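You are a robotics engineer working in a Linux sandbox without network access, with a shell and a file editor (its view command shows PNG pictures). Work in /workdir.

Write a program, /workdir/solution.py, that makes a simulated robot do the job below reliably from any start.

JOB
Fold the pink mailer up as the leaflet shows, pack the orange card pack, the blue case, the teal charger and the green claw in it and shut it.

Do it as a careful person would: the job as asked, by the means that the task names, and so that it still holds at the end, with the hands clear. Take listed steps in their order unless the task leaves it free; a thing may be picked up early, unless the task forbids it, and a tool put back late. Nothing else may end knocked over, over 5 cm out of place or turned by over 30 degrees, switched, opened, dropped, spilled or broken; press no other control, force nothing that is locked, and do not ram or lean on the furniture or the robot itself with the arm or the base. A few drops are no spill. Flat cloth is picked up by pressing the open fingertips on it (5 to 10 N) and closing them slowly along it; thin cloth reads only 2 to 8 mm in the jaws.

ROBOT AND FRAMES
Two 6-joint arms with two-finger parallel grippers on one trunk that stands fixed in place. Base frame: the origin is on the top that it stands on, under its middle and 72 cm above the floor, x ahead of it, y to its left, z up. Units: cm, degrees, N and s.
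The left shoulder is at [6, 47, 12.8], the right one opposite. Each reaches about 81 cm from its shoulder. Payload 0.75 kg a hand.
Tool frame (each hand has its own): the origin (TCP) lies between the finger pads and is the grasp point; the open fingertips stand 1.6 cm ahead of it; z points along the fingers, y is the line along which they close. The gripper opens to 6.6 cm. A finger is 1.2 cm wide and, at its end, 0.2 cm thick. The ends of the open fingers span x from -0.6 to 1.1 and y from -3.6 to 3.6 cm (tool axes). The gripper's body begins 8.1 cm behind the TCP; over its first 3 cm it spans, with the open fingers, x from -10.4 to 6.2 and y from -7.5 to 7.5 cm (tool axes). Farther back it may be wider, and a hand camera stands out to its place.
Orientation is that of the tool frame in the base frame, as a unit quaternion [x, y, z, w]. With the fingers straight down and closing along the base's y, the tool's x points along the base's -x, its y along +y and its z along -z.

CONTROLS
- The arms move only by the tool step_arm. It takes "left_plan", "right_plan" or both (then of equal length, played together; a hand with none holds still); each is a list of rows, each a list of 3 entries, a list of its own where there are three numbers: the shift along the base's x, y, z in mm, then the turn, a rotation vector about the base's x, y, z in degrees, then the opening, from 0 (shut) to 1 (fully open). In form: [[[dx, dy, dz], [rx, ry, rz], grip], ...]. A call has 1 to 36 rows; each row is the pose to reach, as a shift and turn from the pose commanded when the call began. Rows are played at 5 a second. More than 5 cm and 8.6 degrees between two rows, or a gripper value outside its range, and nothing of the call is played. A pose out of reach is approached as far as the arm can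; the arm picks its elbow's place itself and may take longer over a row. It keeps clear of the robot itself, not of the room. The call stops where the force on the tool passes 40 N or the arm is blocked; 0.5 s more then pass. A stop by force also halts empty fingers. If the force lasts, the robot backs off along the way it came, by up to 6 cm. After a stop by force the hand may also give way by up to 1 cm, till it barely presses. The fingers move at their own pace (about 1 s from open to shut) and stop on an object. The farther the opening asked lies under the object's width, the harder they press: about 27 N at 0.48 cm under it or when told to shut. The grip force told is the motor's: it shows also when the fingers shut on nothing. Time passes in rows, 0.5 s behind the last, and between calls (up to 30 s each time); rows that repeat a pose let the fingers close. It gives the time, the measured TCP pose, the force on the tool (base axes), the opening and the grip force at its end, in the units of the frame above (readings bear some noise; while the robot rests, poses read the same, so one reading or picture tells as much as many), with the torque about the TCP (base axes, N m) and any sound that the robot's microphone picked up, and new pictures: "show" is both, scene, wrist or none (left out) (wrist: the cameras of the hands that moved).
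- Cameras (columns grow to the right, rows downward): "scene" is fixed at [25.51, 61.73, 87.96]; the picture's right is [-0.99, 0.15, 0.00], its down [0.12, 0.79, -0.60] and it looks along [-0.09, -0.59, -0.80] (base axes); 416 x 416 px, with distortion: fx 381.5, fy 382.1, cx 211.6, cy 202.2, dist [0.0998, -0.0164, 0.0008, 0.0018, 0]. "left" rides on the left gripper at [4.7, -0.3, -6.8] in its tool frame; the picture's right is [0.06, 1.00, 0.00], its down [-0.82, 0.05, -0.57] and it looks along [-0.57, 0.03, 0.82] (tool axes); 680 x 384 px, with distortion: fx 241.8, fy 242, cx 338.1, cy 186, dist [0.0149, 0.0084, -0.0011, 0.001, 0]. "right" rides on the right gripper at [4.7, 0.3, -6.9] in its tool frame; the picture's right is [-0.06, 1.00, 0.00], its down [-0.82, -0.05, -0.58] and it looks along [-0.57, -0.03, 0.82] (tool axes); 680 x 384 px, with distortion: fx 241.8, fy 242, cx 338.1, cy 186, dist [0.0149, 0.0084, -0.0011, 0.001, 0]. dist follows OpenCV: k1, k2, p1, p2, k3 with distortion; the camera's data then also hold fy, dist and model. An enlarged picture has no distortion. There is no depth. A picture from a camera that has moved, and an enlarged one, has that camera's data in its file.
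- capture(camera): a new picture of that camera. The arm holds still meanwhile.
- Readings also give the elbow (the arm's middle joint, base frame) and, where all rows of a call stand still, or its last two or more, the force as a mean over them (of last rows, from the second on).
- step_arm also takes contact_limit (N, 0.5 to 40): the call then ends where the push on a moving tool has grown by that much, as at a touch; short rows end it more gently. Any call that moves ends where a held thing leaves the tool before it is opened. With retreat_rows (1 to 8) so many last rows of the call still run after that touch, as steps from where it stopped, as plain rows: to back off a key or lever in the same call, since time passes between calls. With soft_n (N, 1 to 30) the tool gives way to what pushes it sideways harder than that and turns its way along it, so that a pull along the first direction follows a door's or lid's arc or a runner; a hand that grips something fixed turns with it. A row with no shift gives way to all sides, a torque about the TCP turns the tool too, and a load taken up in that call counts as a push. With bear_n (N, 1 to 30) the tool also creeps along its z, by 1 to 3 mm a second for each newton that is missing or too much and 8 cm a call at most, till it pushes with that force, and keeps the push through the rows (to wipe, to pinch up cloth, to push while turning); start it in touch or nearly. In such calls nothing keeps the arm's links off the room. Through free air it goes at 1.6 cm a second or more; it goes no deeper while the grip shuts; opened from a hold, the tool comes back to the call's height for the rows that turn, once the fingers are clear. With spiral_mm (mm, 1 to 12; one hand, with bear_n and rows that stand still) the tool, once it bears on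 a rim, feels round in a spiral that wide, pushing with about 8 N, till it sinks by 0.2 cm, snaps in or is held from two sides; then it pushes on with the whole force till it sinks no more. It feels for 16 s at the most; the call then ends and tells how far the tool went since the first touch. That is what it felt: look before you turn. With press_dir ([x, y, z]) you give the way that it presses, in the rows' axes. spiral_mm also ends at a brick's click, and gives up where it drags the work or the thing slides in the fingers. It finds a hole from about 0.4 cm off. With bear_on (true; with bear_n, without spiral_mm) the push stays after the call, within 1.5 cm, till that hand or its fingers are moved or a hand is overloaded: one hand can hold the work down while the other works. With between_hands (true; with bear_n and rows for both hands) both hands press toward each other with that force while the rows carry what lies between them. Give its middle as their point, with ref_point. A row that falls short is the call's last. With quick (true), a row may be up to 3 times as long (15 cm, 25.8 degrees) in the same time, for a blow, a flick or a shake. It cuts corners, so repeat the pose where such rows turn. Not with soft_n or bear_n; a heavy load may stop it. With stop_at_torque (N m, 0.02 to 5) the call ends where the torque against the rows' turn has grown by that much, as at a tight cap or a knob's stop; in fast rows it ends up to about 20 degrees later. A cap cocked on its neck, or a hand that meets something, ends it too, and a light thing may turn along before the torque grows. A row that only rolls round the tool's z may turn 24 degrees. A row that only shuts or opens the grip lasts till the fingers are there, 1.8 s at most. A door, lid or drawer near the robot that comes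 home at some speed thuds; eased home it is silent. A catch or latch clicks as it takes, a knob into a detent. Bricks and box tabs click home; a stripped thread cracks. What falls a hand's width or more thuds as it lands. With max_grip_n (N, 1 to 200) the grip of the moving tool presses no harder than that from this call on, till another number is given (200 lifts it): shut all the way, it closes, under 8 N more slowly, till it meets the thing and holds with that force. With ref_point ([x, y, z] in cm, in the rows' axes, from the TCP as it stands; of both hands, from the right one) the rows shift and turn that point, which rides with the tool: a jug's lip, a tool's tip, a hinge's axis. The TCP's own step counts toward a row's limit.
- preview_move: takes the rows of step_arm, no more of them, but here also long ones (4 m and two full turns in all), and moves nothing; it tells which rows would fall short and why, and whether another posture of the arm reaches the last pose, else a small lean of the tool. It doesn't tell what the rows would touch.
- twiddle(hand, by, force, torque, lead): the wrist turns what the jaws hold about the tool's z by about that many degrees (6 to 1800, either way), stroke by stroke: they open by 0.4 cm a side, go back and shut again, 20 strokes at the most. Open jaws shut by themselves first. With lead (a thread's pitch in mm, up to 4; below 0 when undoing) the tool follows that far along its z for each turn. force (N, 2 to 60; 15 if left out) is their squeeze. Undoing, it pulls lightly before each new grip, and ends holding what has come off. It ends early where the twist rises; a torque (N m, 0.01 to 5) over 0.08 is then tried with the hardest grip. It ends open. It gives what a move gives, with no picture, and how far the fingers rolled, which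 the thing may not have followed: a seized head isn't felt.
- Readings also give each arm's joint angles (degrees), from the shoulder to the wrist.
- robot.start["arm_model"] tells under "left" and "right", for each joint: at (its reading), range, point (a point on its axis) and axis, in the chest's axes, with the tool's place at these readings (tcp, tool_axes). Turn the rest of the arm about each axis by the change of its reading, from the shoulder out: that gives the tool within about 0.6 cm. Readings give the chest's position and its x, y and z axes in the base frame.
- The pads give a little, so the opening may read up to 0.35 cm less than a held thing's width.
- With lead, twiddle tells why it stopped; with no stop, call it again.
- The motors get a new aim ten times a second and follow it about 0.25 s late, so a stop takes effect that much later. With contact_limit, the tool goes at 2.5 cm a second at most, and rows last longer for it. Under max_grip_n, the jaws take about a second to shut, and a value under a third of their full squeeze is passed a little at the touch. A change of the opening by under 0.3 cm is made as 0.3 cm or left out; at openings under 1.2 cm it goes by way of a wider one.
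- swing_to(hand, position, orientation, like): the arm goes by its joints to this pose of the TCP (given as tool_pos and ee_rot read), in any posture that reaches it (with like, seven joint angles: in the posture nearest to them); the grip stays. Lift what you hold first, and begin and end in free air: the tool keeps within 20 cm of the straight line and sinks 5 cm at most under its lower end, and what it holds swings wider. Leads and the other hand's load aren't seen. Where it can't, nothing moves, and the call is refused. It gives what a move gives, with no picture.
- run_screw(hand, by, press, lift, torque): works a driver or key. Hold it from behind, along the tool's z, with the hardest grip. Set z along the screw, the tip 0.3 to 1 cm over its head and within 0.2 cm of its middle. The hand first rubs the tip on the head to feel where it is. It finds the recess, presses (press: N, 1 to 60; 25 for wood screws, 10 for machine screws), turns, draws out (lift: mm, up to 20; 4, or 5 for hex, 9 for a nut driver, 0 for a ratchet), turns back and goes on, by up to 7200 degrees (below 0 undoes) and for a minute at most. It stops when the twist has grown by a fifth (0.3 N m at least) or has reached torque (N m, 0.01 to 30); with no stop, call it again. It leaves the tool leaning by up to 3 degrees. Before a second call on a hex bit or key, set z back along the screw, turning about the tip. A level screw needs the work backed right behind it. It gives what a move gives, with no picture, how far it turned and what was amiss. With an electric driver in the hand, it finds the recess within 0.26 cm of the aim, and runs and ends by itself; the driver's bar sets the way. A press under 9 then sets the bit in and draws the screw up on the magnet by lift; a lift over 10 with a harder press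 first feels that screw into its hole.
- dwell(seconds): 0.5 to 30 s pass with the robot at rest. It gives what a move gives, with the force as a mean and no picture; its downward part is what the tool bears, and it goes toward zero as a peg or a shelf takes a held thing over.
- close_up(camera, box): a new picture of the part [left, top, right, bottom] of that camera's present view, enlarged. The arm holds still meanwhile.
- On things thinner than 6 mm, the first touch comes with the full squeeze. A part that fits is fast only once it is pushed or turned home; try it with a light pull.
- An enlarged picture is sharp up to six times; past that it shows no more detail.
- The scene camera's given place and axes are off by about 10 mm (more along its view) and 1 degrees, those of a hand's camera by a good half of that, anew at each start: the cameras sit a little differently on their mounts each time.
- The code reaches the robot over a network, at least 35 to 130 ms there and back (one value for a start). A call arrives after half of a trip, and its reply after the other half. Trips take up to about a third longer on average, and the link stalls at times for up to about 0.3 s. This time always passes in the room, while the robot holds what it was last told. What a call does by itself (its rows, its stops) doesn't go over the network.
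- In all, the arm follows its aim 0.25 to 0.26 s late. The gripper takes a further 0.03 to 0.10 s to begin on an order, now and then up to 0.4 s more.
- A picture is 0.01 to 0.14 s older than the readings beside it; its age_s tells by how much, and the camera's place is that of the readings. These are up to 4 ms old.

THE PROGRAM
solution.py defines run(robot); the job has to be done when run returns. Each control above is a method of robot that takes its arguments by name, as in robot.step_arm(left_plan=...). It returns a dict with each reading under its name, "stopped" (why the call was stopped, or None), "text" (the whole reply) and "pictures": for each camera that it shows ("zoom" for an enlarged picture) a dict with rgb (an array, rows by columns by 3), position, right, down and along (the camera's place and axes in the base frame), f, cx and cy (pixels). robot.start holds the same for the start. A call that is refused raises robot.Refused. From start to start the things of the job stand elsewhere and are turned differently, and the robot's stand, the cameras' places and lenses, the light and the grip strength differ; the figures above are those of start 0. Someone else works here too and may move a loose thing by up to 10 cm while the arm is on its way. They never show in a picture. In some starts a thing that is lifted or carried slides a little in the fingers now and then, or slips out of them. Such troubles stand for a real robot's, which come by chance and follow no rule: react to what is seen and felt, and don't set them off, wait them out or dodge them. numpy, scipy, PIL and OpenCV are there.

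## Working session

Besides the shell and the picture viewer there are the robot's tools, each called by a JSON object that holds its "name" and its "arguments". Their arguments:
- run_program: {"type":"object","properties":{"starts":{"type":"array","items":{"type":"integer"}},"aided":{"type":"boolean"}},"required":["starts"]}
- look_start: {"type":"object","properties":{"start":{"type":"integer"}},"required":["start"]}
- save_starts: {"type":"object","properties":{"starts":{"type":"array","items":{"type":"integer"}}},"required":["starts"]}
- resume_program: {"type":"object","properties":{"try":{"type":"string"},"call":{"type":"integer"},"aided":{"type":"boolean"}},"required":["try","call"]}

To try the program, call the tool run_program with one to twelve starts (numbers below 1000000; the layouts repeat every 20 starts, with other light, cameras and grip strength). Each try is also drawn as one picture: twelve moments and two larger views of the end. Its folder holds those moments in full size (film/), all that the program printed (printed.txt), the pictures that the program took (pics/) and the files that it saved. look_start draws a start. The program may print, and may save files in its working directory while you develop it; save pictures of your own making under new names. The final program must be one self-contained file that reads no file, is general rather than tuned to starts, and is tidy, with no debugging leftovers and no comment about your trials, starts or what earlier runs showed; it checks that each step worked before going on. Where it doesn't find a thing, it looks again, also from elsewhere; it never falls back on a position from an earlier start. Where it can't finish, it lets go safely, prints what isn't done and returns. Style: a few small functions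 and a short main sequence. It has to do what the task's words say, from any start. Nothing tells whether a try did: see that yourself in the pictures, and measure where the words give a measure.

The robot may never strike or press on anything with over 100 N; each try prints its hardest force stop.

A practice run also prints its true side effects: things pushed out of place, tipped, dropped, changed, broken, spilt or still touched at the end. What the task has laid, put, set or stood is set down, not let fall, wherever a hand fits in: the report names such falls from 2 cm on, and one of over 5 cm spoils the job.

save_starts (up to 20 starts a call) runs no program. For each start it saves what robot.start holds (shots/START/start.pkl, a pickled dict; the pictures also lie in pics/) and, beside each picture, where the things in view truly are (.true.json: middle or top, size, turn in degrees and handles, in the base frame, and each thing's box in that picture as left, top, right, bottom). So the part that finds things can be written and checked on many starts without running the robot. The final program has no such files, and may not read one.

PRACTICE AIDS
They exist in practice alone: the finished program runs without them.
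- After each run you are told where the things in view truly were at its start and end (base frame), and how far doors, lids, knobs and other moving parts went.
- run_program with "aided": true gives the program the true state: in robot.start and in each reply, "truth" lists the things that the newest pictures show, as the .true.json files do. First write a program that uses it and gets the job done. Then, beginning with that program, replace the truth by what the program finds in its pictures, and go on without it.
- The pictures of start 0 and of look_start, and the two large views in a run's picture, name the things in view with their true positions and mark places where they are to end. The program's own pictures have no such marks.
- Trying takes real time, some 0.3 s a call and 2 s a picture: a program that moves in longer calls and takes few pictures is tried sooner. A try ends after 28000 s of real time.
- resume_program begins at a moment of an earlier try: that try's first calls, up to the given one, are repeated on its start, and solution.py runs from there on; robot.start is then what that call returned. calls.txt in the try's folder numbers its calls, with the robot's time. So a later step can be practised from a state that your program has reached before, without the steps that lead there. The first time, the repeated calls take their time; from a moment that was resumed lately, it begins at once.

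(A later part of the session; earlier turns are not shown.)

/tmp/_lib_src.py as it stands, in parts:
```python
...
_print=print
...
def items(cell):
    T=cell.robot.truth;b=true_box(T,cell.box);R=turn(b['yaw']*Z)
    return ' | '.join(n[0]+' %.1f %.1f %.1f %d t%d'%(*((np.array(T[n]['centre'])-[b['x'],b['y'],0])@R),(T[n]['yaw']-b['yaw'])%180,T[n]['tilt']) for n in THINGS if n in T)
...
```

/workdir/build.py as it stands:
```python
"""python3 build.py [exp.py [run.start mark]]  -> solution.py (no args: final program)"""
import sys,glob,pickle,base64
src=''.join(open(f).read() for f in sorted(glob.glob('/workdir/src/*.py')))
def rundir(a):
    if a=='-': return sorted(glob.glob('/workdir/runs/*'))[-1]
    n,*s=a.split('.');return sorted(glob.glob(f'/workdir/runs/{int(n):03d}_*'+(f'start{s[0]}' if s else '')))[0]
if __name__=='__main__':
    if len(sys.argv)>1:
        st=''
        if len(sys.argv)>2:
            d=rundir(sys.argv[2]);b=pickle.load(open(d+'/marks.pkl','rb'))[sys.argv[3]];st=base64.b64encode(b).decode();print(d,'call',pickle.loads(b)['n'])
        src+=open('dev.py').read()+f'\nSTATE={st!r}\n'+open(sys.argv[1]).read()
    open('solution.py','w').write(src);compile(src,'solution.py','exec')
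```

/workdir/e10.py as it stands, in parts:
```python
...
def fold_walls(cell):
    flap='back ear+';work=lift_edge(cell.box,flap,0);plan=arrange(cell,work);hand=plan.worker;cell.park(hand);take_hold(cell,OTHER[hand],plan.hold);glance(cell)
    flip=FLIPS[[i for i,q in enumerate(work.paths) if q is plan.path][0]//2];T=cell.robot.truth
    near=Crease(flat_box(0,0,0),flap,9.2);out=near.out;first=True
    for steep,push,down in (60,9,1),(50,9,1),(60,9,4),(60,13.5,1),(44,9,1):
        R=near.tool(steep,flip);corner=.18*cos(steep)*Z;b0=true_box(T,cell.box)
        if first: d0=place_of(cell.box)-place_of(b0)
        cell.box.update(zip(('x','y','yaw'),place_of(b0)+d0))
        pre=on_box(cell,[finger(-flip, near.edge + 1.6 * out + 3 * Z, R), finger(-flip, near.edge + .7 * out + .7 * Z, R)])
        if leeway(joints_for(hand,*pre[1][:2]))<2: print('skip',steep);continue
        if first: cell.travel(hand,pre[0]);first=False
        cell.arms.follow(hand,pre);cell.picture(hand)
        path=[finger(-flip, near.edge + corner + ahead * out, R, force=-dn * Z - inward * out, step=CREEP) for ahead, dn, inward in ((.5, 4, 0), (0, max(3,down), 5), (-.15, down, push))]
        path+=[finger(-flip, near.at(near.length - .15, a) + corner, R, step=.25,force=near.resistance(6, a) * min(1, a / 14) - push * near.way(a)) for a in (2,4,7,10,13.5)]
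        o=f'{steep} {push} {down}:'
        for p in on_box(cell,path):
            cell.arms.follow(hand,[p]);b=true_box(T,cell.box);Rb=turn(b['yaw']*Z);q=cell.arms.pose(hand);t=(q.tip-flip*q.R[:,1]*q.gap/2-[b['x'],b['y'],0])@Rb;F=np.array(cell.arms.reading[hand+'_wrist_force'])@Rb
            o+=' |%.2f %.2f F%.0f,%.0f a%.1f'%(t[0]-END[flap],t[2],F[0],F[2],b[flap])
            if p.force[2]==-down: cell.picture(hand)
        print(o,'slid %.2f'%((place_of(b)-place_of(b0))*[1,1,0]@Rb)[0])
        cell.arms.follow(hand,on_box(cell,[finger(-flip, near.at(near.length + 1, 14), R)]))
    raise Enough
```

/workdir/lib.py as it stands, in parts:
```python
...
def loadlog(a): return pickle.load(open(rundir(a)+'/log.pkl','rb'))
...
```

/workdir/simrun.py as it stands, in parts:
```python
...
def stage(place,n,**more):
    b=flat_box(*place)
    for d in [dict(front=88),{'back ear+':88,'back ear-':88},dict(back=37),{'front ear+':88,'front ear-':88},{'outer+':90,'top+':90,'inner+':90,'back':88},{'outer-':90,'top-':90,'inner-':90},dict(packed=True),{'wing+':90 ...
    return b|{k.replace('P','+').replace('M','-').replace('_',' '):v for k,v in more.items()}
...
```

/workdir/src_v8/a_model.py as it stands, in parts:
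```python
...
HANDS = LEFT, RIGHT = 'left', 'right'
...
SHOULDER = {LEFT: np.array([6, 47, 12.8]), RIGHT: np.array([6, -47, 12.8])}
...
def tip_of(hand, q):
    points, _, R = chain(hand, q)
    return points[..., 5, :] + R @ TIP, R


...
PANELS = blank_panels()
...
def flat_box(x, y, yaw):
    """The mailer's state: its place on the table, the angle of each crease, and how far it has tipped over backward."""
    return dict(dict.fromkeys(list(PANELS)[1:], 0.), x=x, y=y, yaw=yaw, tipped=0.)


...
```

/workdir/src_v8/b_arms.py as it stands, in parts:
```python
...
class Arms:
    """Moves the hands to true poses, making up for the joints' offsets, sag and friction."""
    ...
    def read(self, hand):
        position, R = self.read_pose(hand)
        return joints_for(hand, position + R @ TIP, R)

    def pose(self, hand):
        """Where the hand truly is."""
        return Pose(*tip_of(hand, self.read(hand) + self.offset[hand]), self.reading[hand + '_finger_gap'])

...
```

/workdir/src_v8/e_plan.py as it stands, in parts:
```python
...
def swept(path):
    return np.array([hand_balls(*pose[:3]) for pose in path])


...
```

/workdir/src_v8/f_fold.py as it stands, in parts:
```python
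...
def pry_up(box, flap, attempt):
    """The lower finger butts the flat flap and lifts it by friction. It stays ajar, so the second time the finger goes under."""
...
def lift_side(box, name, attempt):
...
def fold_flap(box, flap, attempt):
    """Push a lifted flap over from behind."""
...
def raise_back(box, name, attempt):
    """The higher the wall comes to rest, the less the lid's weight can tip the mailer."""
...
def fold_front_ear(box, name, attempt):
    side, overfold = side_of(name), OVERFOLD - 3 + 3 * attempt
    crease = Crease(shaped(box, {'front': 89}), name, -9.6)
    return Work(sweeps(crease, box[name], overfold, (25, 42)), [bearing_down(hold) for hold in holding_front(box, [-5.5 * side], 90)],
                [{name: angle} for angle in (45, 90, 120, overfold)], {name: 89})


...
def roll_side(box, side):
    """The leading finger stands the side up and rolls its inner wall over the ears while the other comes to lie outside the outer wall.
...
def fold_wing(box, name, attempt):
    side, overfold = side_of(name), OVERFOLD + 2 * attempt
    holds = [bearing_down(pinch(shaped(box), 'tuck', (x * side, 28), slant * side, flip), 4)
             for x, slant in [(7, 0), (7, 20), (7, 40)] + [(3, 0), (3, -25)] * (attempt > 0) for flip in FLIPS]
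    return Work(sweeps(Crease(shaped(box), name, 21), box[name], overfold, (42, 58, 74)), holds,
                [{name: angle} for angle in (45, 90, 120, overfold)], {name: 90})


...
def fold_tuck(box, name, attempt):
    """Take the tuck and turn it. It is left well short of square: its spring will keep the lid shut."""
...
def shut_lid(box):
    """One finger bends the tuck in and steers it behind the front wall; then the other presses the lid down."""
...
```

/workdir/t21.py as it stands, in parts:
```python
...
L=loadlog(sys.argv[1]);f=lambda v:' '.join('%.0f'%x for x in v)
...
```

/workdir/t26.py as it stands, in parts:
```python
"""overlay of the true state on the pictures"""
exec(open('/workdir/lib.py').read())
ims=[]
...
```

```bash
cd /workdir; for s in 179 154 144 149 156 145 158 140 142 143 146; do echo "== $s"; grep '!!' runs/050_start$s/notes.txt | cut -c1-150; grep ' | g ' runs/050_start$s/notes.txt | tail -1; done; python3 no.py 50.159
```

```text
== 179
391 !! locking a side: stopped in row 4 (left hand): the force on the tool passed its limit at 40 N (the readings are from after the stop); the comman
683 !! folding the wing-: no place on the table suits this step
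650    o -6.1 0.7 1.3 85 t0 | b 6.7 0.6 1.3 97 t0 | t -1.7 1.5 1.4 175 t0 | g 2.4 0.3 2.1 90 t0
== 154
606    o -5.9 0.8 1.3 86 t0 | b 6.9 0.8 1.3 92 t0 | t -1.5 1.7 1.4 176 t0 | g 2.6 0.7 2.1 88 t23
== 144
618    o -6.4 0.8 1.3 87 t0 | b 6.5 0.9 1.3 93 t0 | t -2.0 1.5 1.4 177 t0 | g 2.2 0.6 2.1 87 t0
== 149
592    o -6.3 0.9 1.3 87 t0 | b 6.5 1.2 1.3 93 t0 | t -1.9 2.0 1.4 177 t0 | g 2.4 0.9 2.1 89 t0
== 156
524 !! packing the blue case: the blue case could not be picked up
655    o -6.5 0.5 1.3 88 t0 | b 6.5 1.2 1.3 92 t0 | t -2.2 1.6 1.4 178 t0 | g 2.1 0.8 2.1 93 t0
== 145
607    o -6.2 0.8 1.3 86 t0 | b 6.9 1.1 1.3 93 t0 | t -1.9 1.8 1.4 176 t0 | g 2.5 1.1 2.1 90 t0
== 158
232 !! folding the back: stopped in row 6 (right hand): the force on the tool passed its limit at 43 N (the readings are from after the stop); the com
602    o -6.1 0.7 1.3 88 t0 | b 6.7 0.8 1.3 95 t0 | t -1.8 1.7 1.4 178 t0 | g 1.9 1.0 2.1 93 t7
== 140
575    o -6.3 0.7 1.3 87 t0 | b 6.8 1.2 1.3 93 t0 | t -2.0 0.5 1.4 177 t0 | g 1.9 1.0 2.1 93 t0
== 142
69 !! folding the front: stopped in row 13 (right hand): the force on the tool passed its limit at 40 N (the readings are from after the stop); the co
87 !! folding the front: stopped in row 14 (right hand): the force on the tool passed its limit at 40 N (the readings are from after the stop); the co
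105 !! folding the front: stopped in row 27 (right hand): the force on the tool passed its limit at 40 N (the readings are from after the stop); the c
605    o -6.4 -0.9 1.3 91 t0 | b 6.8 1.1 1.3 94 t0 | t -2.0 0.4 1.4 179 t0 | g 2.6 1.0 2.1 87 t2
== 143
68 !! folding the front: stopped in row 23 (right hand): the force on the tool passed its limit at 40 N (the readings are from after the stop); the co
86 !! folding the front: stopped in row 4 (right hand): the force on the tool passed its limit at 40 N (the readings are from after the stop); the com
104 !! folding the front: stopped in row 6 (right hand): the force on the tool passed its limit at 40 N (the readings are from after the stop); the co
141 !! folding the front: stopped in row 5 (right hand): the force on the tool passed its limit at 40 N (the readings are from after the stop); the co
159 !! folding the front: stopped in row 20 (right hand): the force on the tool passed its limit at 40 N (the readings are from after the stop); the c
341 !! folding the back: stopped in row 6 (right hand): the force on the tool passed its limit at 50 N (the readings are from after the stop); the com
358 !! folding the back: stopped in row 6 (right hand): the force on the tool passed its limit at 52 N (the readings are from after the stop); the com
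375 !! folding the back: stopped in row 6 (right hand): the force on the tool passed its limit at 54 N (the readings are from after the stop); the com
731    o -5.9 1.0 1.3 87 t0 | b 7.0 1.1 1.3 94 t0 | t -1.6 0.2 1.4 177 t0 | g 2.3 1.1 2.1 87 t23
== 146
86 !! folding the front: stopped in row 8 (right hand): the force on the tool passed its limit at 40 N (the readings are from after the stop); the com
281 !! folding the back: stopped in row 6 (right hand): the force on the tool passed its limit at 50 N (the readings are from after the stop); the com
670    o -6.1 0.8 1.3 88 t0 | b 6.8 1.0 1.3 94 t0 | t -1.8 1.6 1.4 178 t0 | g 2.4 0.5 2.1 92 t0
50.159  S62(13,-28,59) E0.4,-0.1,0
62 FRONT: S(13,-18,129)lr#6 L73(13,-27,81) P1.17r0,199 L91 fr=20
91 FRONT: S(12,-19,110)lr#4 L104(13,-25,93) S(11,-19,103)lr#7 L118(11,-21,99) P1.22l4,97 L141 fr=87 fe+=-12 fe-=-13
141 BACK EAR+: S(23,-25,49)r L152 P0.09l3,130 L168 be+=23
168 BACK EAR+: S(16,-11,150)r#23~0.8 L180 P0.20r4,161 L202 be+=92
202 BACK EAR-: P0.25r0,189 L220 be-=22
220 BACK EAR-: S(22,-13,149)r#9 L231 P0.08r10,159 L253 be-=90
253 BACK: S(32,-9,219)r#15 L264 P1.67r0,11 L286(32,-9,215) ba=20(34) P1.91r0,11 L308 ba=26(41) li=0(-21) P2.15r1,11 L330
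330 FRONT EAR-: S(18,-11,135)r#17 L341 w+=7(0) P0.08r0,4 L363 fe-=89 w-=7(0)
363 FRONT EAR+: S(13,-24,86)r#15 L374 P2.12l1,1 L398 fe+=90
398 LOCKING A SIDE:
398 OUTER-: S(19,-10,126)r#17 L409 P0.24r0,15 L424 o-=18? S(24,-16,215)r#19 L435 P1.59l5,5 <466 stopped in row 4 (left hand): the force on t> L477(24,-15,217) o-=50 t-=51(34) i-=52(68) P1.07l5,5 G481(24,-16,213) E1.0,-1.0,-3 ba=89 L512(24,-14,212) E-0.2,1.1,0 ti=33 fr=80 ba=30? t-=70(30) i-=71 L520 fr=88 ba=28(41) P1.50l5,5 <530 stopped in row 3 (left hand): the force on t> L541(23,-14,216) E-0.3,1.1,-0 L549 P1.70l5,5 L584(24,-14,214) E-0.3,1.1,0 L592 P2.00l5,5 L626(24,-13,212) E-0.3,1.1,0 t-=84(28) i-=84(75) L634 S(15,-16,232)r#11 L645 P1.27l5,5 G649(16,-17,226) E1.6,-0.8,-5 ba=89 <649 the mailer has moved> L658(14,-16,230) E-0.8,0.6,1 fr=88(80) ba=38? L666(15,-16,232) ba=26? P2.02l5,5 L703(16,-16,228) E-0.6,0.8,0 L711(18,-18,227) P2.63l5,3 L745(18,-17,225) E-0.5,1.0,0 <745 locking a side did not work. Not done: fold >
```

View /workdir/runs/050_start159/film.png

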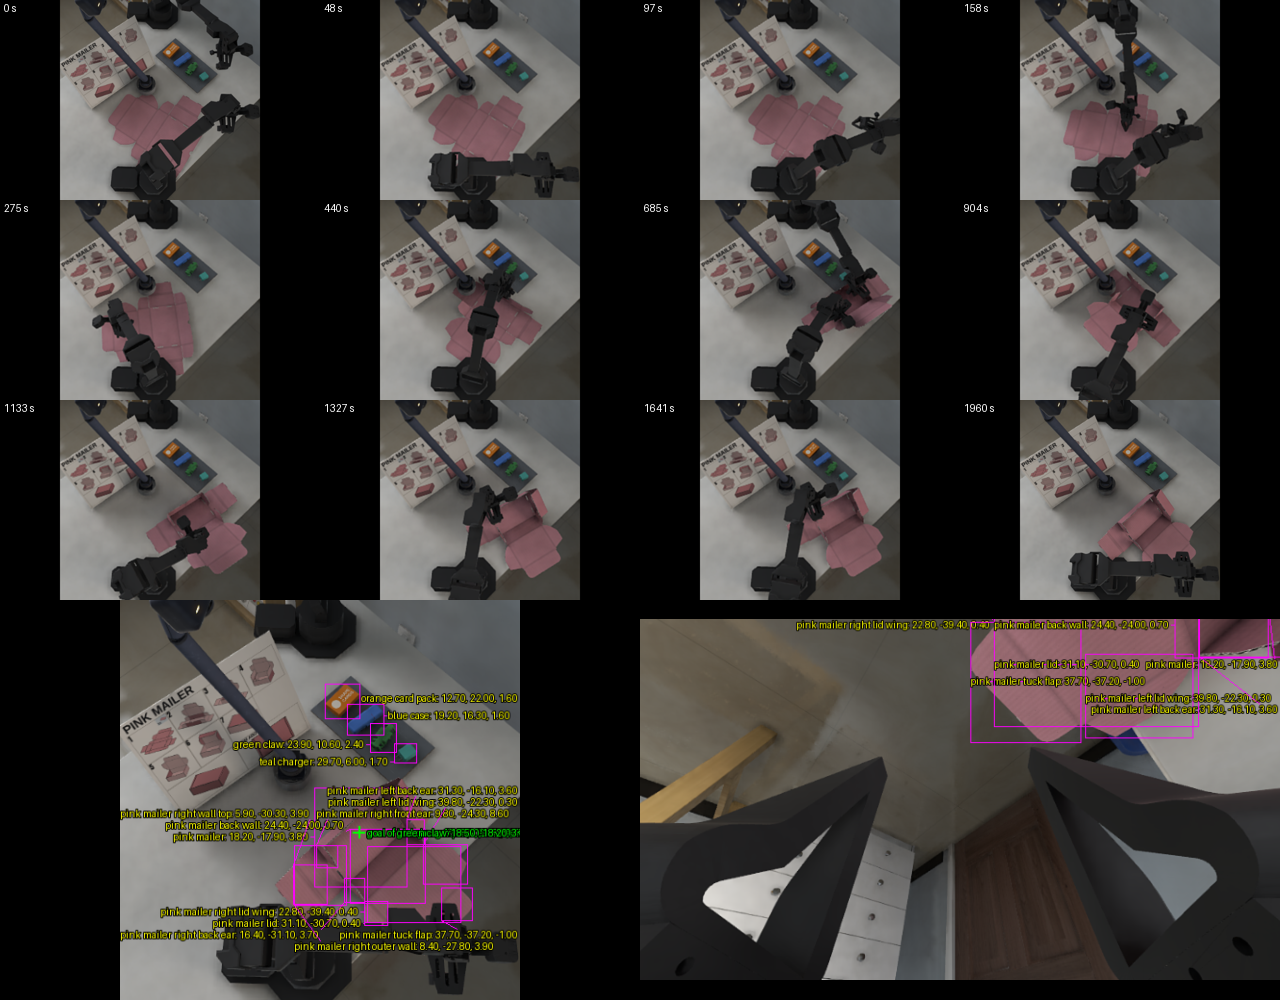

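```bash
cd /workdir && cat t21.py; python3 no.py 50.179 | cut -c1-420; python3 no.py 50.143 | cut -c1-900 | head -9;  python3 t21.py 50.159 264 286
```

```text
"""t21.py RUN.START from to : both hands, forces, mailer"""
exec(open('lib.py').read())
L=loadlog(sys.argv[1]);f=lambda v:' '.join('%.0f'%x for x in v)
for e in L:
    if int(sys.argv[2])<=e['n']<=int(sys.argv[3]) and 'left_tool_pos' in e:
        m=[t for t in e.get('truth',[]) if t['name']=='pink mailer']
        A=Arms.__new__(Arms);A.reading=e;A.offset=e['offset']
        _print(e['n'],e['tag'] if e['call']=='step_arm' else e['call'],*['|%s %s F %s g%.1f'%(h[0],' '.join('%.1f'%x for x in A.pose(h).tip),f(e[h+'_wrist_force']),e[h+'_finger_gap'])+(' q '+f(np.degrees(A.read(h))) if e['stopped'] and h in e['stopped'] else '') for h in HANDS],*['| M %s y%.0f t%.0f'%(f(t['centre']),t['yaw'],t.get('tilt',0)) for t in m],(e['stopped'] or '')[11:32])
50.179  S63(13,-28,59) E0.4,-0.1,0
63 FRONT: S(15,-18,129)lr#7 L74(13,-26,85) P0.75r0,199 L91 fr=21
91 FRONT: S(15,-20,114)lr#8 L105(14,-23,106) S(10,-19,106)r#9 L116(11,-19,108) P0.28l4,97 L140 fr=87 fe+=-13 fe-=-13
140 BACK EAR-: S(19,-11,148)r#9 L151 P0.24r0,189 L169 be-=22
169 BACK EAR-: S(21,-13,148)r#9 L180 P0.08r10,159 L202 be-=91
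202 BACK EAR+: S(16,-28,68)r#17 L213 P0.25l3,166 L230 be+=23
230 BACK EAR+: S(18,-10,148)r#19 L241 P0.11r4,161 L264 be+=91
264 BACK: S(38,-4,229)r#21 L275 P0.89r5,8 L297 ba=37
297 FRONT EAR+: P0.39r0,3 L319 fe+=90
319 FRONT EAR-: S(20,-12,138)r#21 L330 P0.17r0,4 L352 fe-=92(87)
352 LOCKING A SIDE:
352 OUTER-: S(44,2,239)r#27 L363 P0.64l3,15 L378 o-=17? P0.70l5,5 <391 stopped in row 4 (left hand): the force on t> L402 ba=90? o-=90 t-=87(81) i-=87(99)
402 PRESSING A SIDE HOME: P0.21l5, L411
411 LOCKING A SIDE:
411 OUTER+: S(13,-13,190)r#34 L422 P0.43r1,13 L439 o+=17 S(44,1,229)r#32 L449 P2.41r5,119 L468 o+=89 t+=90(82) i+=90(98)
468 PRESSING A SIDE HOME: P0.06r9, L477
477 ORANGE CARD PACK: S(15,-12,218)r#29 L491(17,-14,218) P1.16l4, L514 {o -4.0 0.4 1.3 90 t0}
514 BLUE CASE: S(19,-10,148)r#15 L527 P0.01l4, L550 {o -4.0 0.5 1.3 89 t0|b 4.7 0.4 1.3 90 t0}
550 MAKING ROOM: S(17,-14,149)r#9 L561 P0.00r4, L575 {o -5.7 0.7 1.3 85 t0|b 6.7 0.6 1.3 97 t0}
575 TEAL CHARGER: S(17,-9,148)r#9 L588 P0.36l4, L611 {o -5.8 0.6 1.3 85 t0|b 6.7 0.6 1.3 97 t0|t -0.3 1.3 1.4 0 t0}
611 MAKING ROOM: P0.00l4, L625 {o -5.8 0.6 1.3 84 t0|b 6.7 0.6 1.3 97 t0|t -1.5 1.4 1.4 174 t0}
625 GREEN CLAW: P0.06l4, L650 {o -6.1 0.7 1.3 85 t0|b 6.7 0.6 1.3 97 t0|t -1.7 1.5 1.4 175 t0|g 2.4 0.3 2.1 90 t0}
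650 WING+: S(15,-17,59)r#19 L661(15,-17,61) P1.06l3,3 L683 w+=89
683 WING-: <683 no place on the table suits this step> L692 S(17,-21,-89)r#31 L703(17,-21,-87) S(19,-21,-87)r#9 L714 P0.46l1,7 L736 w-=90
736 TUCK: S(30,-17,44)r#27 L749 P0.24r5,3 L773 tu=63
773 LID: P0.04r0,3 L797 li=89 tu=122?
50.143  S63(19,-7,114) E0.4,0.5,1
63 FRONT: S(21,-9,154)lr#9~-1.9 <68 stopped in row 23 (right hand): the force on> L79(23,-9,127) S(21,-9,157)lr#9~0.9 <86 stopped in row 4 (right hand): the force on > L97(23,-9,128) S(23,-7,168)lr#9 <104 stopped in row 6 (right hand): the force on > L115(23,-8,131) P1.27l4,165 L134 S(23,-5,171)lr#9 <141 stopped in row 5 (right hand): the force on > L152(23,-9,132) S(21,-3,162)lr#9 <159 stopped in row 20 (right hand): the force on> L171(22,-3,155) S(22,-19,155)r#17 L183(22,-19,148) P0.69l3,200 L199 fr=19
199 FRONT: P0.34l7,309 L221 fr=86 fe+=-8 fe-=-8?
221 BACK EAR-: S(22,-7,147)r L232 P0.11r0,156 L250 be-=21
250 BACK EAR-: P0.03r10,117 L272 be-=90
272 BACK EAR+: S(24,-3,187)l#9 L283 P0.14r0,158 L302(24,-3,188) be+=22
302 BACK EAR+: P0.07r0,119 L324 be+=91
324 BACK: S(20,-7,228)l#9~0.8 L335 P0.12r2,8 <341 stopped in row 6 (right hand): the force on > L352 P0.61r2,8 <358 stopped in row 6 (right hand): the force on > L369 P0.77r2,8 <375 stopped in row 6 (right hand): the force on > L386 S(16,-10,258)l#7 L397(17,-9,250) P0.73r5,8 L419 ba=43?
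419 FRONT EAR-: P0.45l1,5 L441 fe-=89
265  |l 28.8 -1.3 21.3 F -4 12 -4 g6.6 |r 32.2 -46.8 23.5 F 3 1 -7 g6.6 | M 32 -9 0 y-142 t0 
266  |l 36.2 -4.8 7.4 F -14 23 -4 g0.0 |r 32.2 -46.9 23.6 F 2 1 -4 g6.6 | M 32 -9 0 y-142 t0 
267 ba l |l 36.2 -4.7 -0.0 F 12 -24 17 g0.0 |r 32.2 -46.9 23.7 F 4 1 -3 g6.6 | M 32 -9 0 y-142 t0 
269  |l 36.2 -4.6 0.1 F 7 -13 17 g0.0 |r 33.3 -27.5 5.0 F 1 -3 6 g4.0 | M 32 -9 0 y-142 t2 
270 ba r |l 36.0 -4.3 -0.1 F -3 3 17 g0.0 |r 26.2 -19.2 4.3 F -12 -28 26 g0.2 | M 31 -9 0 y-145 t0 
271 ba r |l 36.0 -4.3 -0.1 F -1 2 16 g0.0 |r 26.2 -19.2 4.3 F -1 -11 34 g0.2 | M 31 -9 0 y-145 t0 
272 ba r |l 36.0 -4.3 -0.1 F -2 2 17 g0.0 |r 26.2 -19.2 4.3 F -4 -19 35 g0.2 | M 31 -9 0 y-145 t0 
273 ba r |l 36.0 -4.3 -0.1 F -2 2 16 g0.0 |r 26.2 -19.2 4.3 F -3 -19 34 g0.2 | M 31 -9 0 y-145 t0 
274 ba r |l 36.0 -4.3 -0.1 F -2 2 17 g0.0 |r 26.2 -19.2 4.3 F -4 -18 34 g0.2 | M 31 -9 0 y-145 t0 
275 ba r |l 36.0 -4.3 -0.1 F -2 3 17 g0.0 |r 26.2 -19.2 4.3 F -3 -18 34 g0.2 | M 31 -9 0 y-145 t0 
276 ba r |l 36.0 -4.3 -0.1 F -2 2 17 g0.0 |r 26.2 -19.2 4.3 F -3 -19 34 g0.2 | M 31 -9 0 y-145 t0 
277 ba r |l 36.0 -4.3 -0.1 F -1 1 17 g0.0 |r 26.2 -19.2 4.3 F -4 -18 34 g0.2 | M 31 -9 0 y-145 t0 
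278 ba r |l 36.0 -4.3 -0.1 F -2 2 17 g0.0 |r 26.2 -19.2 4.3 F -2 -17 34 g0.2 | M 31 -9 0 y-145 t0 
279 ba r |l 36.0 -4.3 -0.1 F -2 3 17 g0.0 |r 26.2 -19.2 4.3 F -4 -18 34 g0.2 | M 31 -9 0 y-145 t0 
280 ba r |l 36.0 -4.3 -0.1 F -2 2 16 g0.0 |r 30.8 -24.6 9.4 F 1 2 -8 g4.0 | M 31 -9 0 y-145 t0 
281 ba r |l 36.4 -4.7 7.5 F -1 3 -7 g0.0 |r 30.9 -24.6 9.5 F 1 1 -6 g4.0 | M 31 -9 0 y-145 t0 
282  |l 29.9 -1.5 15.4 F -2 6 1 g6.6 |r 30.9 -24.6 9.6 F 2 1 -6 g4.0 | M 31 -9 0 y-145 t0 
283  |l 29.9 -1.6 15.3 F -3 6 0 g6.6 |r 28.4 -24.1 24.6 F 2 1 -3 g6.6 | M 31 -9 0 y-145 t0 
```

```bash
cd /workdir && python3 t21.py 50.143 62 69; python3 t21.py 50.143 82 87; python3 t21.py 50.143 100 105;  python3 t21.py 50.143 336 342; python3 t21.py 50.146 276 282; ls runs/050_start159/film
```

```text
63  |l 32.3 47.2 24.1 F 2 0 0 g6.6 |r 32.2 -47.0 23.4 F -8 0 -8 g6.6 | M 18 -8 0 y113 t0 
64  |l 16.1 -0.8 7.5 F -4 15 -1 g0.0 |r 32.9 -46.0 23.7 F -4 0 -2 g6.6 | M 18 -8 0 y113 t0 
65 slide l |l 16.0 -0.9 0.1 F 5 -13 18 g0.0 |r 33.0 -46.0 23.7 F -3 1 -1 g6.6 | M 18 -8 0 y113 t0 
66  |l 16.0 -0.9 0.1 F 4 -9 17 g0.0 |r 2.7 -19.8 7.5 F 2 2 4 g0.0 | M 18 -8 0 y113 t0 
67 slide r |l 16.0 -0.9 0.1 F 3 -8 16 g0.0 |r 2.4 -20.0 0.4 F 0 3 26 g0.0 | M 18 -8 0 y113 t0 
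68 slide r |l 18.0 -4.0 0.1 F 4 -10 4 g0.0 |r 9.4 -25.8 0.5 F -0 -2 1 g0.0 q 67 8 131 11 70 109 | M 22 -10 0 y126 t0 row 23 (right hand): 
69 slide r |l 18.0 -4.0 0.1 F 3 -12 5 g0.0 |r 9.4 -25.8 0.5 F -1 -2 1 g0.0 | M 22 -10 0 y126 t0 
82  |l 18.5 -3.7 7.5 F -5 16 -2 g0.0 |r 32.3 -47.2 23.8 F 0 2 -6 g6.5 | M 22 -10 0 y126 t0 
83 slide l |l 18.3 -3.7 0.1 F 5 -14 18 g0.0 |r 32.3 -47.2 23.8 F 2 2 -4 g6.5 | M 22 -10 0 y126 t0 
84  |l 18.3 -3.7 0.1 F 4 -9 18 g0.0 |r 9.6 -25.3 7.3 F 2 2 6 g0.0 | M 22 -10 0 y126 t0 
85 slide r |l 18.3 -3.7 0.1 F -0 3 12 g0.0 |r 9.4 -25.4 0.4 F 3 6 28 g0.0 | M 22 -10 0 y126 t0 
86 slide r |l 18.2 -3.8 0.1 F -1 4 2 g0.0 |r 9.6 -25.8 0.5 F -2 -4 0 g0.0 q 68 8 130 12 70 -69 | M 22 -10 0 y127 t0 row 4 (right hand): t
87 slide r |l 18.2 -3.8 0.1 F -2 2 1 g0.0 |r 9.6 -25.7 0.5 F -1 -2 2 g0.0 | M 22 -10 0 y127 t0 
100  |l 18.4 -4.0 7.6 F -4 17 -2 g0.0 |r 32.2 -47.1 23.7 F 3 0 -3 g6.5 | M 22 -10 0 y127 t0 
101 slide l |l 18.3 -3.8 0.2 F 5 -12 20 g0.0 |r 32.2 -47.1 23.7 F 3 0 -3 g6.5 | M 22 -10 0 y127 t0 
102  |l 18.3 -3.8 0.2 F 2 -7 18 g0.0 |r 10.0 -25.5 7.4 F 1 2 6 g0.0 | M 22 -10 0 y127 t0 
103 slide r |l 18.3 -3.8 0.2 F 2 -6 18 g0.0 |r 9.8 -25.5 0.4 F 3 3 28 g0.0 | M 22 -10 0 y127 t0 
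104 slide r |l 18.2 -3.3 0.2 F -3 9 0 g0.0 |r 10.9 -25.6 0.5 F 0 -4 2 g0.0 q 67 9 128 9 71 -71 | M 22 -9 0 y130 t0 row 6 (right hand): t
105 slide r |l 18.2 -3.3 0.2 F -2 8 -2 g0.0 |r 10.9 -25.6 0.5 F 1 0 2 g0.0 | M 22 -9 0 y130 t0 
336  |l 19.4 2.7 21.1 F 2 -8 1 g6.6 |r 32.2 -46.9 23.5 F -8 1 -8 g6.5 | M 20 -7 0 y-133 t0 
337  |l 23.6 -1.1 7.4 F -7 14 -1 g0.0 |r 32.3 -46.9 23.6 F -7 1 -6 g6.5 | M 20 -7 0 y-133 t0 
338 ba l |l 23.7 -0.8 0.1 F 5 -14 16 g0.0 |r 32.3 -46.9 23.6 F -6 0 -5 g6.5 | M 20 -7 0 y-133 t0 
340  |l 23.7 -0.8 0.1 F 4 -12 16 g0.0 |r 23.9 -23.6 5.9 F 5 0 5 g4.0 | M 20 -7 0 y-133 t0 
341 ba r |l 23.7 -0.8 0.2 F 1 -2 5 g0.0 |r 23.1 -22.0 4.9 F -7 -0 0 g4.0 q 20 20 126 52 83 31 | M 20 -7 0 y-133 t0 row 6 (right hand): t
342 ba r |l 23.7 -0.8 0.2 F 2 -3 3 g0.0 |r 23.2 -22.1 4.9 F -4 -1 1 g4.0 | M 20 -7 0 y-133 t0 
276  |l 22.2 -3.6 21.1 F -4 9 -3 g6.6 |r 32.3 -46.9 23.4 F -8 0 -7 g6.6 | M 14 -13 0 y-120 t0 
277  |l 16.2 -7.1 7.4 F 1 -3 5 g0.0 |r 32.3 -47.1 23.5 F -5 1 -5 g6.6 | M 14 -13 0 y-120 t0 
278 ba l |l 16.1 -6.9 0.2 F 2 -10 16 g0.0 |r 32.3 -47.2 23.5 F -4 0 -4 g6.6 | M 14 -13 0 y-120 t0 
280  |l 16.1 -6.8 0.2 F 2 -1 13 g0.0 |r 21.0 -29.1 5.7 F 2 -1 3 g4.0 | M 14 -13 0 y-120 t0 
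281 ba r |l 16.1 -6.8 0.3 F -1 4 0 g0.0 |r 19.8 -27.6 4.8 F -8 -2 2 g4.0 q 17 18 129 41 87 23 | M 14 -13 0 y-120 t0 row 6 (right hand): t
282 ba r |l 16.1 -6.8 0.3 F -1 3 -1 g0.0 |r 19.9 -27.7 4.8 F -8 -1 2 g4.0 | M 14 -13 0 y-120 t0 
00_0s.png
01_48s.png
02_97s.png
03_158s.png
04_275s.png
05_440s.png
06_685s.png
07_904s.png
08_1133s.png
09_1327s.png
10_1641s.png
11_1960s.png
```

```bash
cd /workdir && python3 - <<'E'
exec(open('/workdir/lib.py').read())
b=flat_box(0,0,0)|{'front':88,'back ear+':90,'back ear-':90}
low=lambda p:(lambda s:(s[...,2]-s[...,3]).min())(swept(p)[:,8:])
w=raise_back(b,'back',0);_print('back',[(i,round(low(p),1)) for i,p in enumerate(w.paths)].__repr__().replace('np.float64',''))
full=b|{k:90 for k in PANELS if k[:3] in('out','top','inn') or 'ear' in k}|{'back':90}
for n,w in dict(pry=pry_up(b|{'front':0},'front',0),flap=fold_flap(b|{'front':20},'front',0),ear=fold_front_ear(b,'front ear+',0),lift=lift_side(b,'outer+',0),roll=roll_side(b|{'outer+':17,'back':40},1),wing=fold_wing(full,'wing+',0),tuck=fold_tuck(full,'tuck',0),lid=shut_lid(full|{'tuck':60})).items():
    _print(n,np.unique(np.round([low(p) for p in w.paths],1))[:6],np.unique(np.round([low(p) for p in w.holds],1))[:6])
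E
for d in runs/04[689]_* runs/050_*; do r=${d:6:2}.${d##*start}; python3 no.py $r | grep ' BACK:' | sed 's/stopped in row/st/g; s/: the force on//g; s/S([^ ]* L[^ ]* //g' | sed "s/^[0-9]* BACK:/$r/" | cut -c1-150; done
```

```text
back [(0, (-4.9)), (1, (-0.6)), (2, (-1.6)), (3, (1.8)), (4, (2.4)), (5, (4.5)), (6, (3.2)), (7, (0.7)), (8, (-2.4)), (9, (1.2)), (10, (1.1)), (11, (3.6)), (12, (5.0)), (13, (5.2)), (14, (3.8)), (15, (1.3)), (16, (-0.6)), (17, (-4.9)), (18, (1.8)), (19, (-1.6)), (20, (4.5)), (21, (2.4)), (22, (0.7)), (23, (3.2)), (24, (1.2)), (25, (-2.4)), (26, (3.6)), (27, (1.1)), (28, (5.2)), (29, (5.0)), (30, (1.3)), (31, (3.8))]
pry [3. 4. 5.] [1.6 2.6 4.6 5.  7.  7.3]
flap [0.9 1.6 1.9 2.5 2.8 3.3] [1.6 2.6 4.6 5.  7.  7.3]
ear [4.6 5.2 7.7 7.8] [ 5.1  6.3  9.2  9.8 11.3]
lift [3.3 4.4 5.4] [ 5.1  6.3  9.2  9.8 11.3]
roll [2.6 2.8 2.9 3.  3.1] [4.8 6.  7.7 7.8 8.  8.6]
wing [ 9.5 11.  12.8 13.9 16.1 16.7] [22.8 24.  26.9 27.5 29. ]
tuck [7.8 8.  8.1] [1.2 4.2 4.4 6.3 7.7 8.5]
lid [ 9.6  9.7 10.1] [1.2 4.2 4.4 6.3 7.7 8.5]
46.81 fe+=-20 P0.18r2,8 <216 st 23 (right hand)> L227 P0.63r5,8 L249 ba=47
46.82 P0.13r2,8 <212 st 27 (right hand)> L223(19,-9,249) ba=23?
46.83 P0.15r5,8 L256 ba=40?
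46.84 P1.99r5,4 L244 ba=41?
46.85 i-=92(0) t-=0 i-=0 P1.68r2,8 <242 st 6 (right hand) > L253 P2.19r3,4 L275 ba=39?
46.86 fe+=-13(-7) P0.34r5,8 L331 ba=43?
46.89 P2.15r5,4 L258 ba=40
46.94 P1.95r30,121 L235 E-0.1,-0.6,-2 ba=38
46.96 P2.32r30,121 L225(24,-11,132) ba=20 li=-6 P1.00r28,121 L258 ba=39
46.98 P0.34r5,8 L258 ba=38?
46.99 <230 no place on the table suits this step> L239 <239 no place on the table suits this step> L246 <246 no place on the table suits this step> L2
48.100 P0.12l18,121 L284 ba=40
48.101 P0.22r5,8 L268 ba=40?
48.103 P0.12r2,8 L278 ba=34?
48.105 P1.48r5,4 L258 ba=40?
48.106 P0.90r5,4 L341 ba=40?
48.107 P1.05r5,8 L236 ba=37?
48.109 P1.82r30,121 L273 ba=38
48.110 P0.10r5,8 L239 ba=41
48.111 P0.96r5,4 L248 ba=37?
48.112 P0.11l20,121 L264 ba=39
48.113 P0.22r2,8 L260 ba=31?
48.117 P0.28r5,8 L250 ba=39
49.102 P0.13r2,8 <260 st 27 (right hand)> L271 ti=0(20) P0.60r2,8 <277 st 26 (right hand)> L288 ba=33
49.104 P2.03r5,4 L257 ba=42
49.108 P0.14r5,8 L235 ba=39
49.114 P2.11r30,121 L249 ba=40
49.115 P0.10l20,121 L273 ba=40
49.116 P2.10r30,121 L258 ba=32
49.118 P0.60r5,4 L249 ba=42?
49.124 P2.20r5,4 L256 ba=39?
49.125 P1.71r5,4 L270 ba=41? be-=91
49.129 P2.42r5,4 L258 ba=41
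49.139 P2.79r20,128 L285 ba=40
50.140 P0.10l20,121 L248 ba=37
50.142 P0.12r2,8 L305 ba=32?
50.143 P0.12r2,8 <341 st 6 (right hand) > L352 P0.61r2,8 <358 st 6 (right hand) > L369 P0.77r2,8 <375 st 6 (right hand) > L386 P0.73r5,8 L419 ba=43?
50.144 P2.08r5,4 L245 ba=41?
50.145 P1.95r30,121 L248 ba=36
50.146 P0.42r2,8 <281 st 6 (right hand) > L292 P0.86r5,8 L314 ba=40
50.149 P2.21r30,121 L262 ba=35
50.154 P2.20r30,121 L260(24,-10,131) ba=29
50.156 P1.93r5,4 L270 ba=41?
50.158 P0.67r2,8 <232 st 6 (right hand) > L243 P1.11r5,8 L265 ba=40
50.159 P1.67r0,11 L286(32,-9,215) ba=20(34) P1.91r0,11 L308 ba=26(41) li=0(-21) P2.15r1,11 L330
50.179 P0.89r5,8 L297 ba=37
```

```bash
cd /workdir && cat > an20.py <<'E'
exec(open('/workdir/lib.py').read())
rows=[]
for d in sorted(glob.glob('runs/04[89]_start*')+glob.glob('runs/05*_start*')):
    r=d[6:8]+'.'+d.split('start')[1];L=loadlog(r);A=Arms.__new__(Arms)
    for a,b in zip(L,L[1:]):
        if b['call']=='step_arm' and b['tag'].startswith('slide') and 'left_tool_pos' in a and a.get('box',{}).get('front',90)<60:
            hs=[h for h in HANDS if a['aim'][h][2][2]<-3]
            A.offset=b['offset'];mv={}
            for h in hs:
                A.reading=a;p=A.pose(h).tip;A.reading=b;mv[h]=(p,A.pose(h).tip)
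            if hs and (b['stopped'] or max(np.linalg.norm(v[0]-v[1]) for v in mv.values())>1.5) and (b['stopped'] or b['aim'][hs[0]][2][2]<-3):
                for h in hs:
                    rows.append((r,b['n'],len(hs),h[0],bool(b['stopped'] and h in b['stopped'][:40]),round(np.linalg.norm(a[h+'_wrist_force'])),round(a[h+'_wrist_force'][2]),*[round(np.hypot(*(p-SHOULDER[h])[:2])) for p in mv[h]],round(float(mv[h][0][2]-tip_of(h,a['aim'][h][0])[0][2]),2),round(np.linalg.norm(b[h+'_wrist_force']))))
_print(len(rows))
for x in rows:
    if x[4]: _print(*x)
ok=np.array([x[5:] for x in rows if not x[4]])
for lo,hi in (0,25),(25,30),(30,35),(35,45),(45,90):
    m=(ok[:,2:4].min(1)>=lo)&(ok[:,2:4].min(1)<hi);_print(lo,m.sum(),np.percentile(ok[m][:,[0,1,4,5]],[10,50,90],axis=0).T.tolist().__repr__()[:200] if 0 else np.percentile(ok[m][:,[0,1,4,5]],[10,50,90],axis=0).T.ravel())
E
python3 an20.py; python3 t21.py 50.159 436 467 | awk 'NR<8 || NR>24'; python3 t21.py 50.179 384 392
```

```text
101
48.103 68 2 r True 27 26 27 24 -0.01 5
48.103 87 2 r True 30 28 24 24 -0.03 2
49.102 67 2 r True 22 22 26 24 0.03 5
49.102 85 2 r True 26 26 24 23 -0.02 6
50.142 69 2 r True 24 24 26 23 -0.03 4
50.142 87 2 r True 22 22 23 21 -0.05 4
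50.142 105 2 r True 26 26 21 18 -0.11 3
50.143 68 2 r True 26 26 27 21 0.01 3
50.143 86 2 r True 28 28 22 22 -0.02 4
50.143 104 2 r True 28 28 22 22 -0.03 4
50.143 141 2 r True 27 26 22 22 -0.02 4
50.143 159 2 r True 28 27 22 27 -0.01 4
0 18 [15.   21.   26.   14.7  20.   24.6  -0.28 -0.2  -0.01 19.8  23.   30.6 ]
25 16 [18.   21.   25.5  18.   20.   25.   -0.23 -0.12 -0.05 14.   21.   27.  ]
30 6 [19.   21.   26.   18.5  20.   22.   -0.16 -0.03  0.01 17.   21.   29.  ]
35 10 [16.9  20.   22.3  15.   19.5  22.   -0.21 -0.09  0.03  1.   21.   25.4 ]
45 39 [14.   17.   20.   13.   15.   17.2  -0.27 -0.21 -0.05  6.8  23.   29.  ]
436  |l 32.4 46.9 23.6 F 10 -1 7 g6.6 |r 19.2 -28.9 22.2 F 3 5 0 g6.6 | M 24 -16 0 y-145 t0 
437  |l 32.3 47.1 23.5 F 8 -1 4 g6.6 |r 21.1 -29.9 9.4 F -0 0 6 g4.0 | M 24 -16 0 y-145 t0 
438 laso r |l 32.2 47.1 23.4 F 6 0 2 g6.6 |r 18.0 -25.3 3.6 F 2 -15 18 g0.2 | M 24 -16 0 y-145 t0 
440  |l 46.4 0.4 0.9 F -20 15 2 g0.0 |r 18.0 -25.2 3.6 F 3 -13 18 g0.2 | M 24 -16 0 y-145 t0 
441 laso l |l 32.1 -10.2 5.8 F 11 -14 6 g4.1 |r 17.9 -25.1 3.6 F 0 -10 18 g0.2 | M 24 -16 0 y-145 t0 
442 laso l |l 32.5 -9.6 2.8 F 9 -21 1 g1.1 |r 17.9 -25.1 3.6 F 1 -8 19 g0.2 | M 24 -16 0 y-145 t0 
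443 laso l |l 32.6 -9.6 3.4 F 4 -8 -4 g0.8 |r 17.9 -25.1 3.6 F 0 -8 21 g0.2 | M 24 -16 0 y-145 t2 
461 laso l |l 32.1 -8.7 0.5 F 6 -14 25 g0.9 |r 17.8 -24.9 3.6 F -0 -3 18 g0.2 | M 24 -16 0 y-146 t0 
462 laso l |l 32.4 -9.5 1.7 F -2 1 -8 g2.4 |r 17.8 -24.9 3.6 F -0 -4 18 g0.2 | M 24 -16 0 y-146 t0 
463 laso l |l 32.7 -9.4 1.9 F -1 6 -2 g0.8 |r 17.8 -24.9 3.6 F -1 -3 21 g0.2 | M 24 -16 0 y-146 t1 
464 laso l |l 32.5 -9.3 1.6 F 4 -8 14 g0.8 |r 17.8 -24.9 3.6 F 0 -2 18 g0.2 | M 24 -16 0 y-146 t0 
465 laso l |l 32.5 -9.3 1.6 F 1 -2 17 g0.8 |r 17.8 -24.9 3.6 F 1 -4 18 g0.2 | M 24 -16 0 y-146 t0 
466 laso l |l 32.5 -9.2 1.6 F -2 7 0 g0.8 q -67 44 62 8 51 -17 |r 17.8 -24.9 3.6 F -2 -3 2 g0.2 | M 24 -16 0 y-146 t0 row 4 (left hand): th
467 laso l |l 32.5 -9.3 1.7 F 3 -10 2 g2.9 |r 17.8 -24.9 3.6 F -1 -2 1 g0.2 | M 24 -16 0 y-146 t0 
384 laso l |l 47.6 10.1 4.9 F 14 -9 1 g4.1 |r 40.2 -9.3 3.1 F 1 -1 12 g0.2 | M 43 1 0 y-122 t0 
385 laso l |l 47.9 10.5 2.9 F 6 -7 1 g1.4 |r 40.2 -9.3 3.0 F -1 -1 11 g0.2 | M 43 1 0 y-122 t0 
386 laso l |l 48.0 10.7 3.3 F -1 -1 -7 g0.8 |r 40.2 -9.3 3.0 F -1 -1 12 g0.2 | M 43 1 0 y-122 t1 
387 laso l |l 47.6 10.8 3.0 F 11 -12 14 g0.8 |r 40.2 -9.3 3.0 F -4 -9 10 g0.2 | M 43 1 0 y-121 t0 
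388 laso l |l 47.6 10.8 2.9 F 14 -16 22 g0.8 |r 40.2 -9.3 3.0 F -4 -8 10 g0.2 | M 43 1 0 y-121 t0 
389 laso l |l 47.5 10.8 2.9 F 6 -8 16 g0.8 |r 40.2 -9.3 3.0 F -2 -7 10 g0.2 | M 43 1 0 y-121 t0 
390 laso l |l 47.5 10.9 2.9 F 10 -10 23 g0.8 |r 40.2 -9.3 3.0 F -2 -7 9 g0.2 | M 42 1 0 y-121 t0 
391 laso l |l 47.4 10.9 2.8 F 3 -2 2 g0.8 q -44 29 87 9 41 -18 |r 40.2 -9.2 3.0 F 3 7 2 g0.2 | M 42 1 0 y-121 t0 row 4 (left hand): th
392 laso l |l 47.5 11.0 2.9 F 2 -1 0 g2.8 |r 40.2 -9.2 3.0 F 2 3 1 g0.2 | M 42 1 0 y-121 t0 
```

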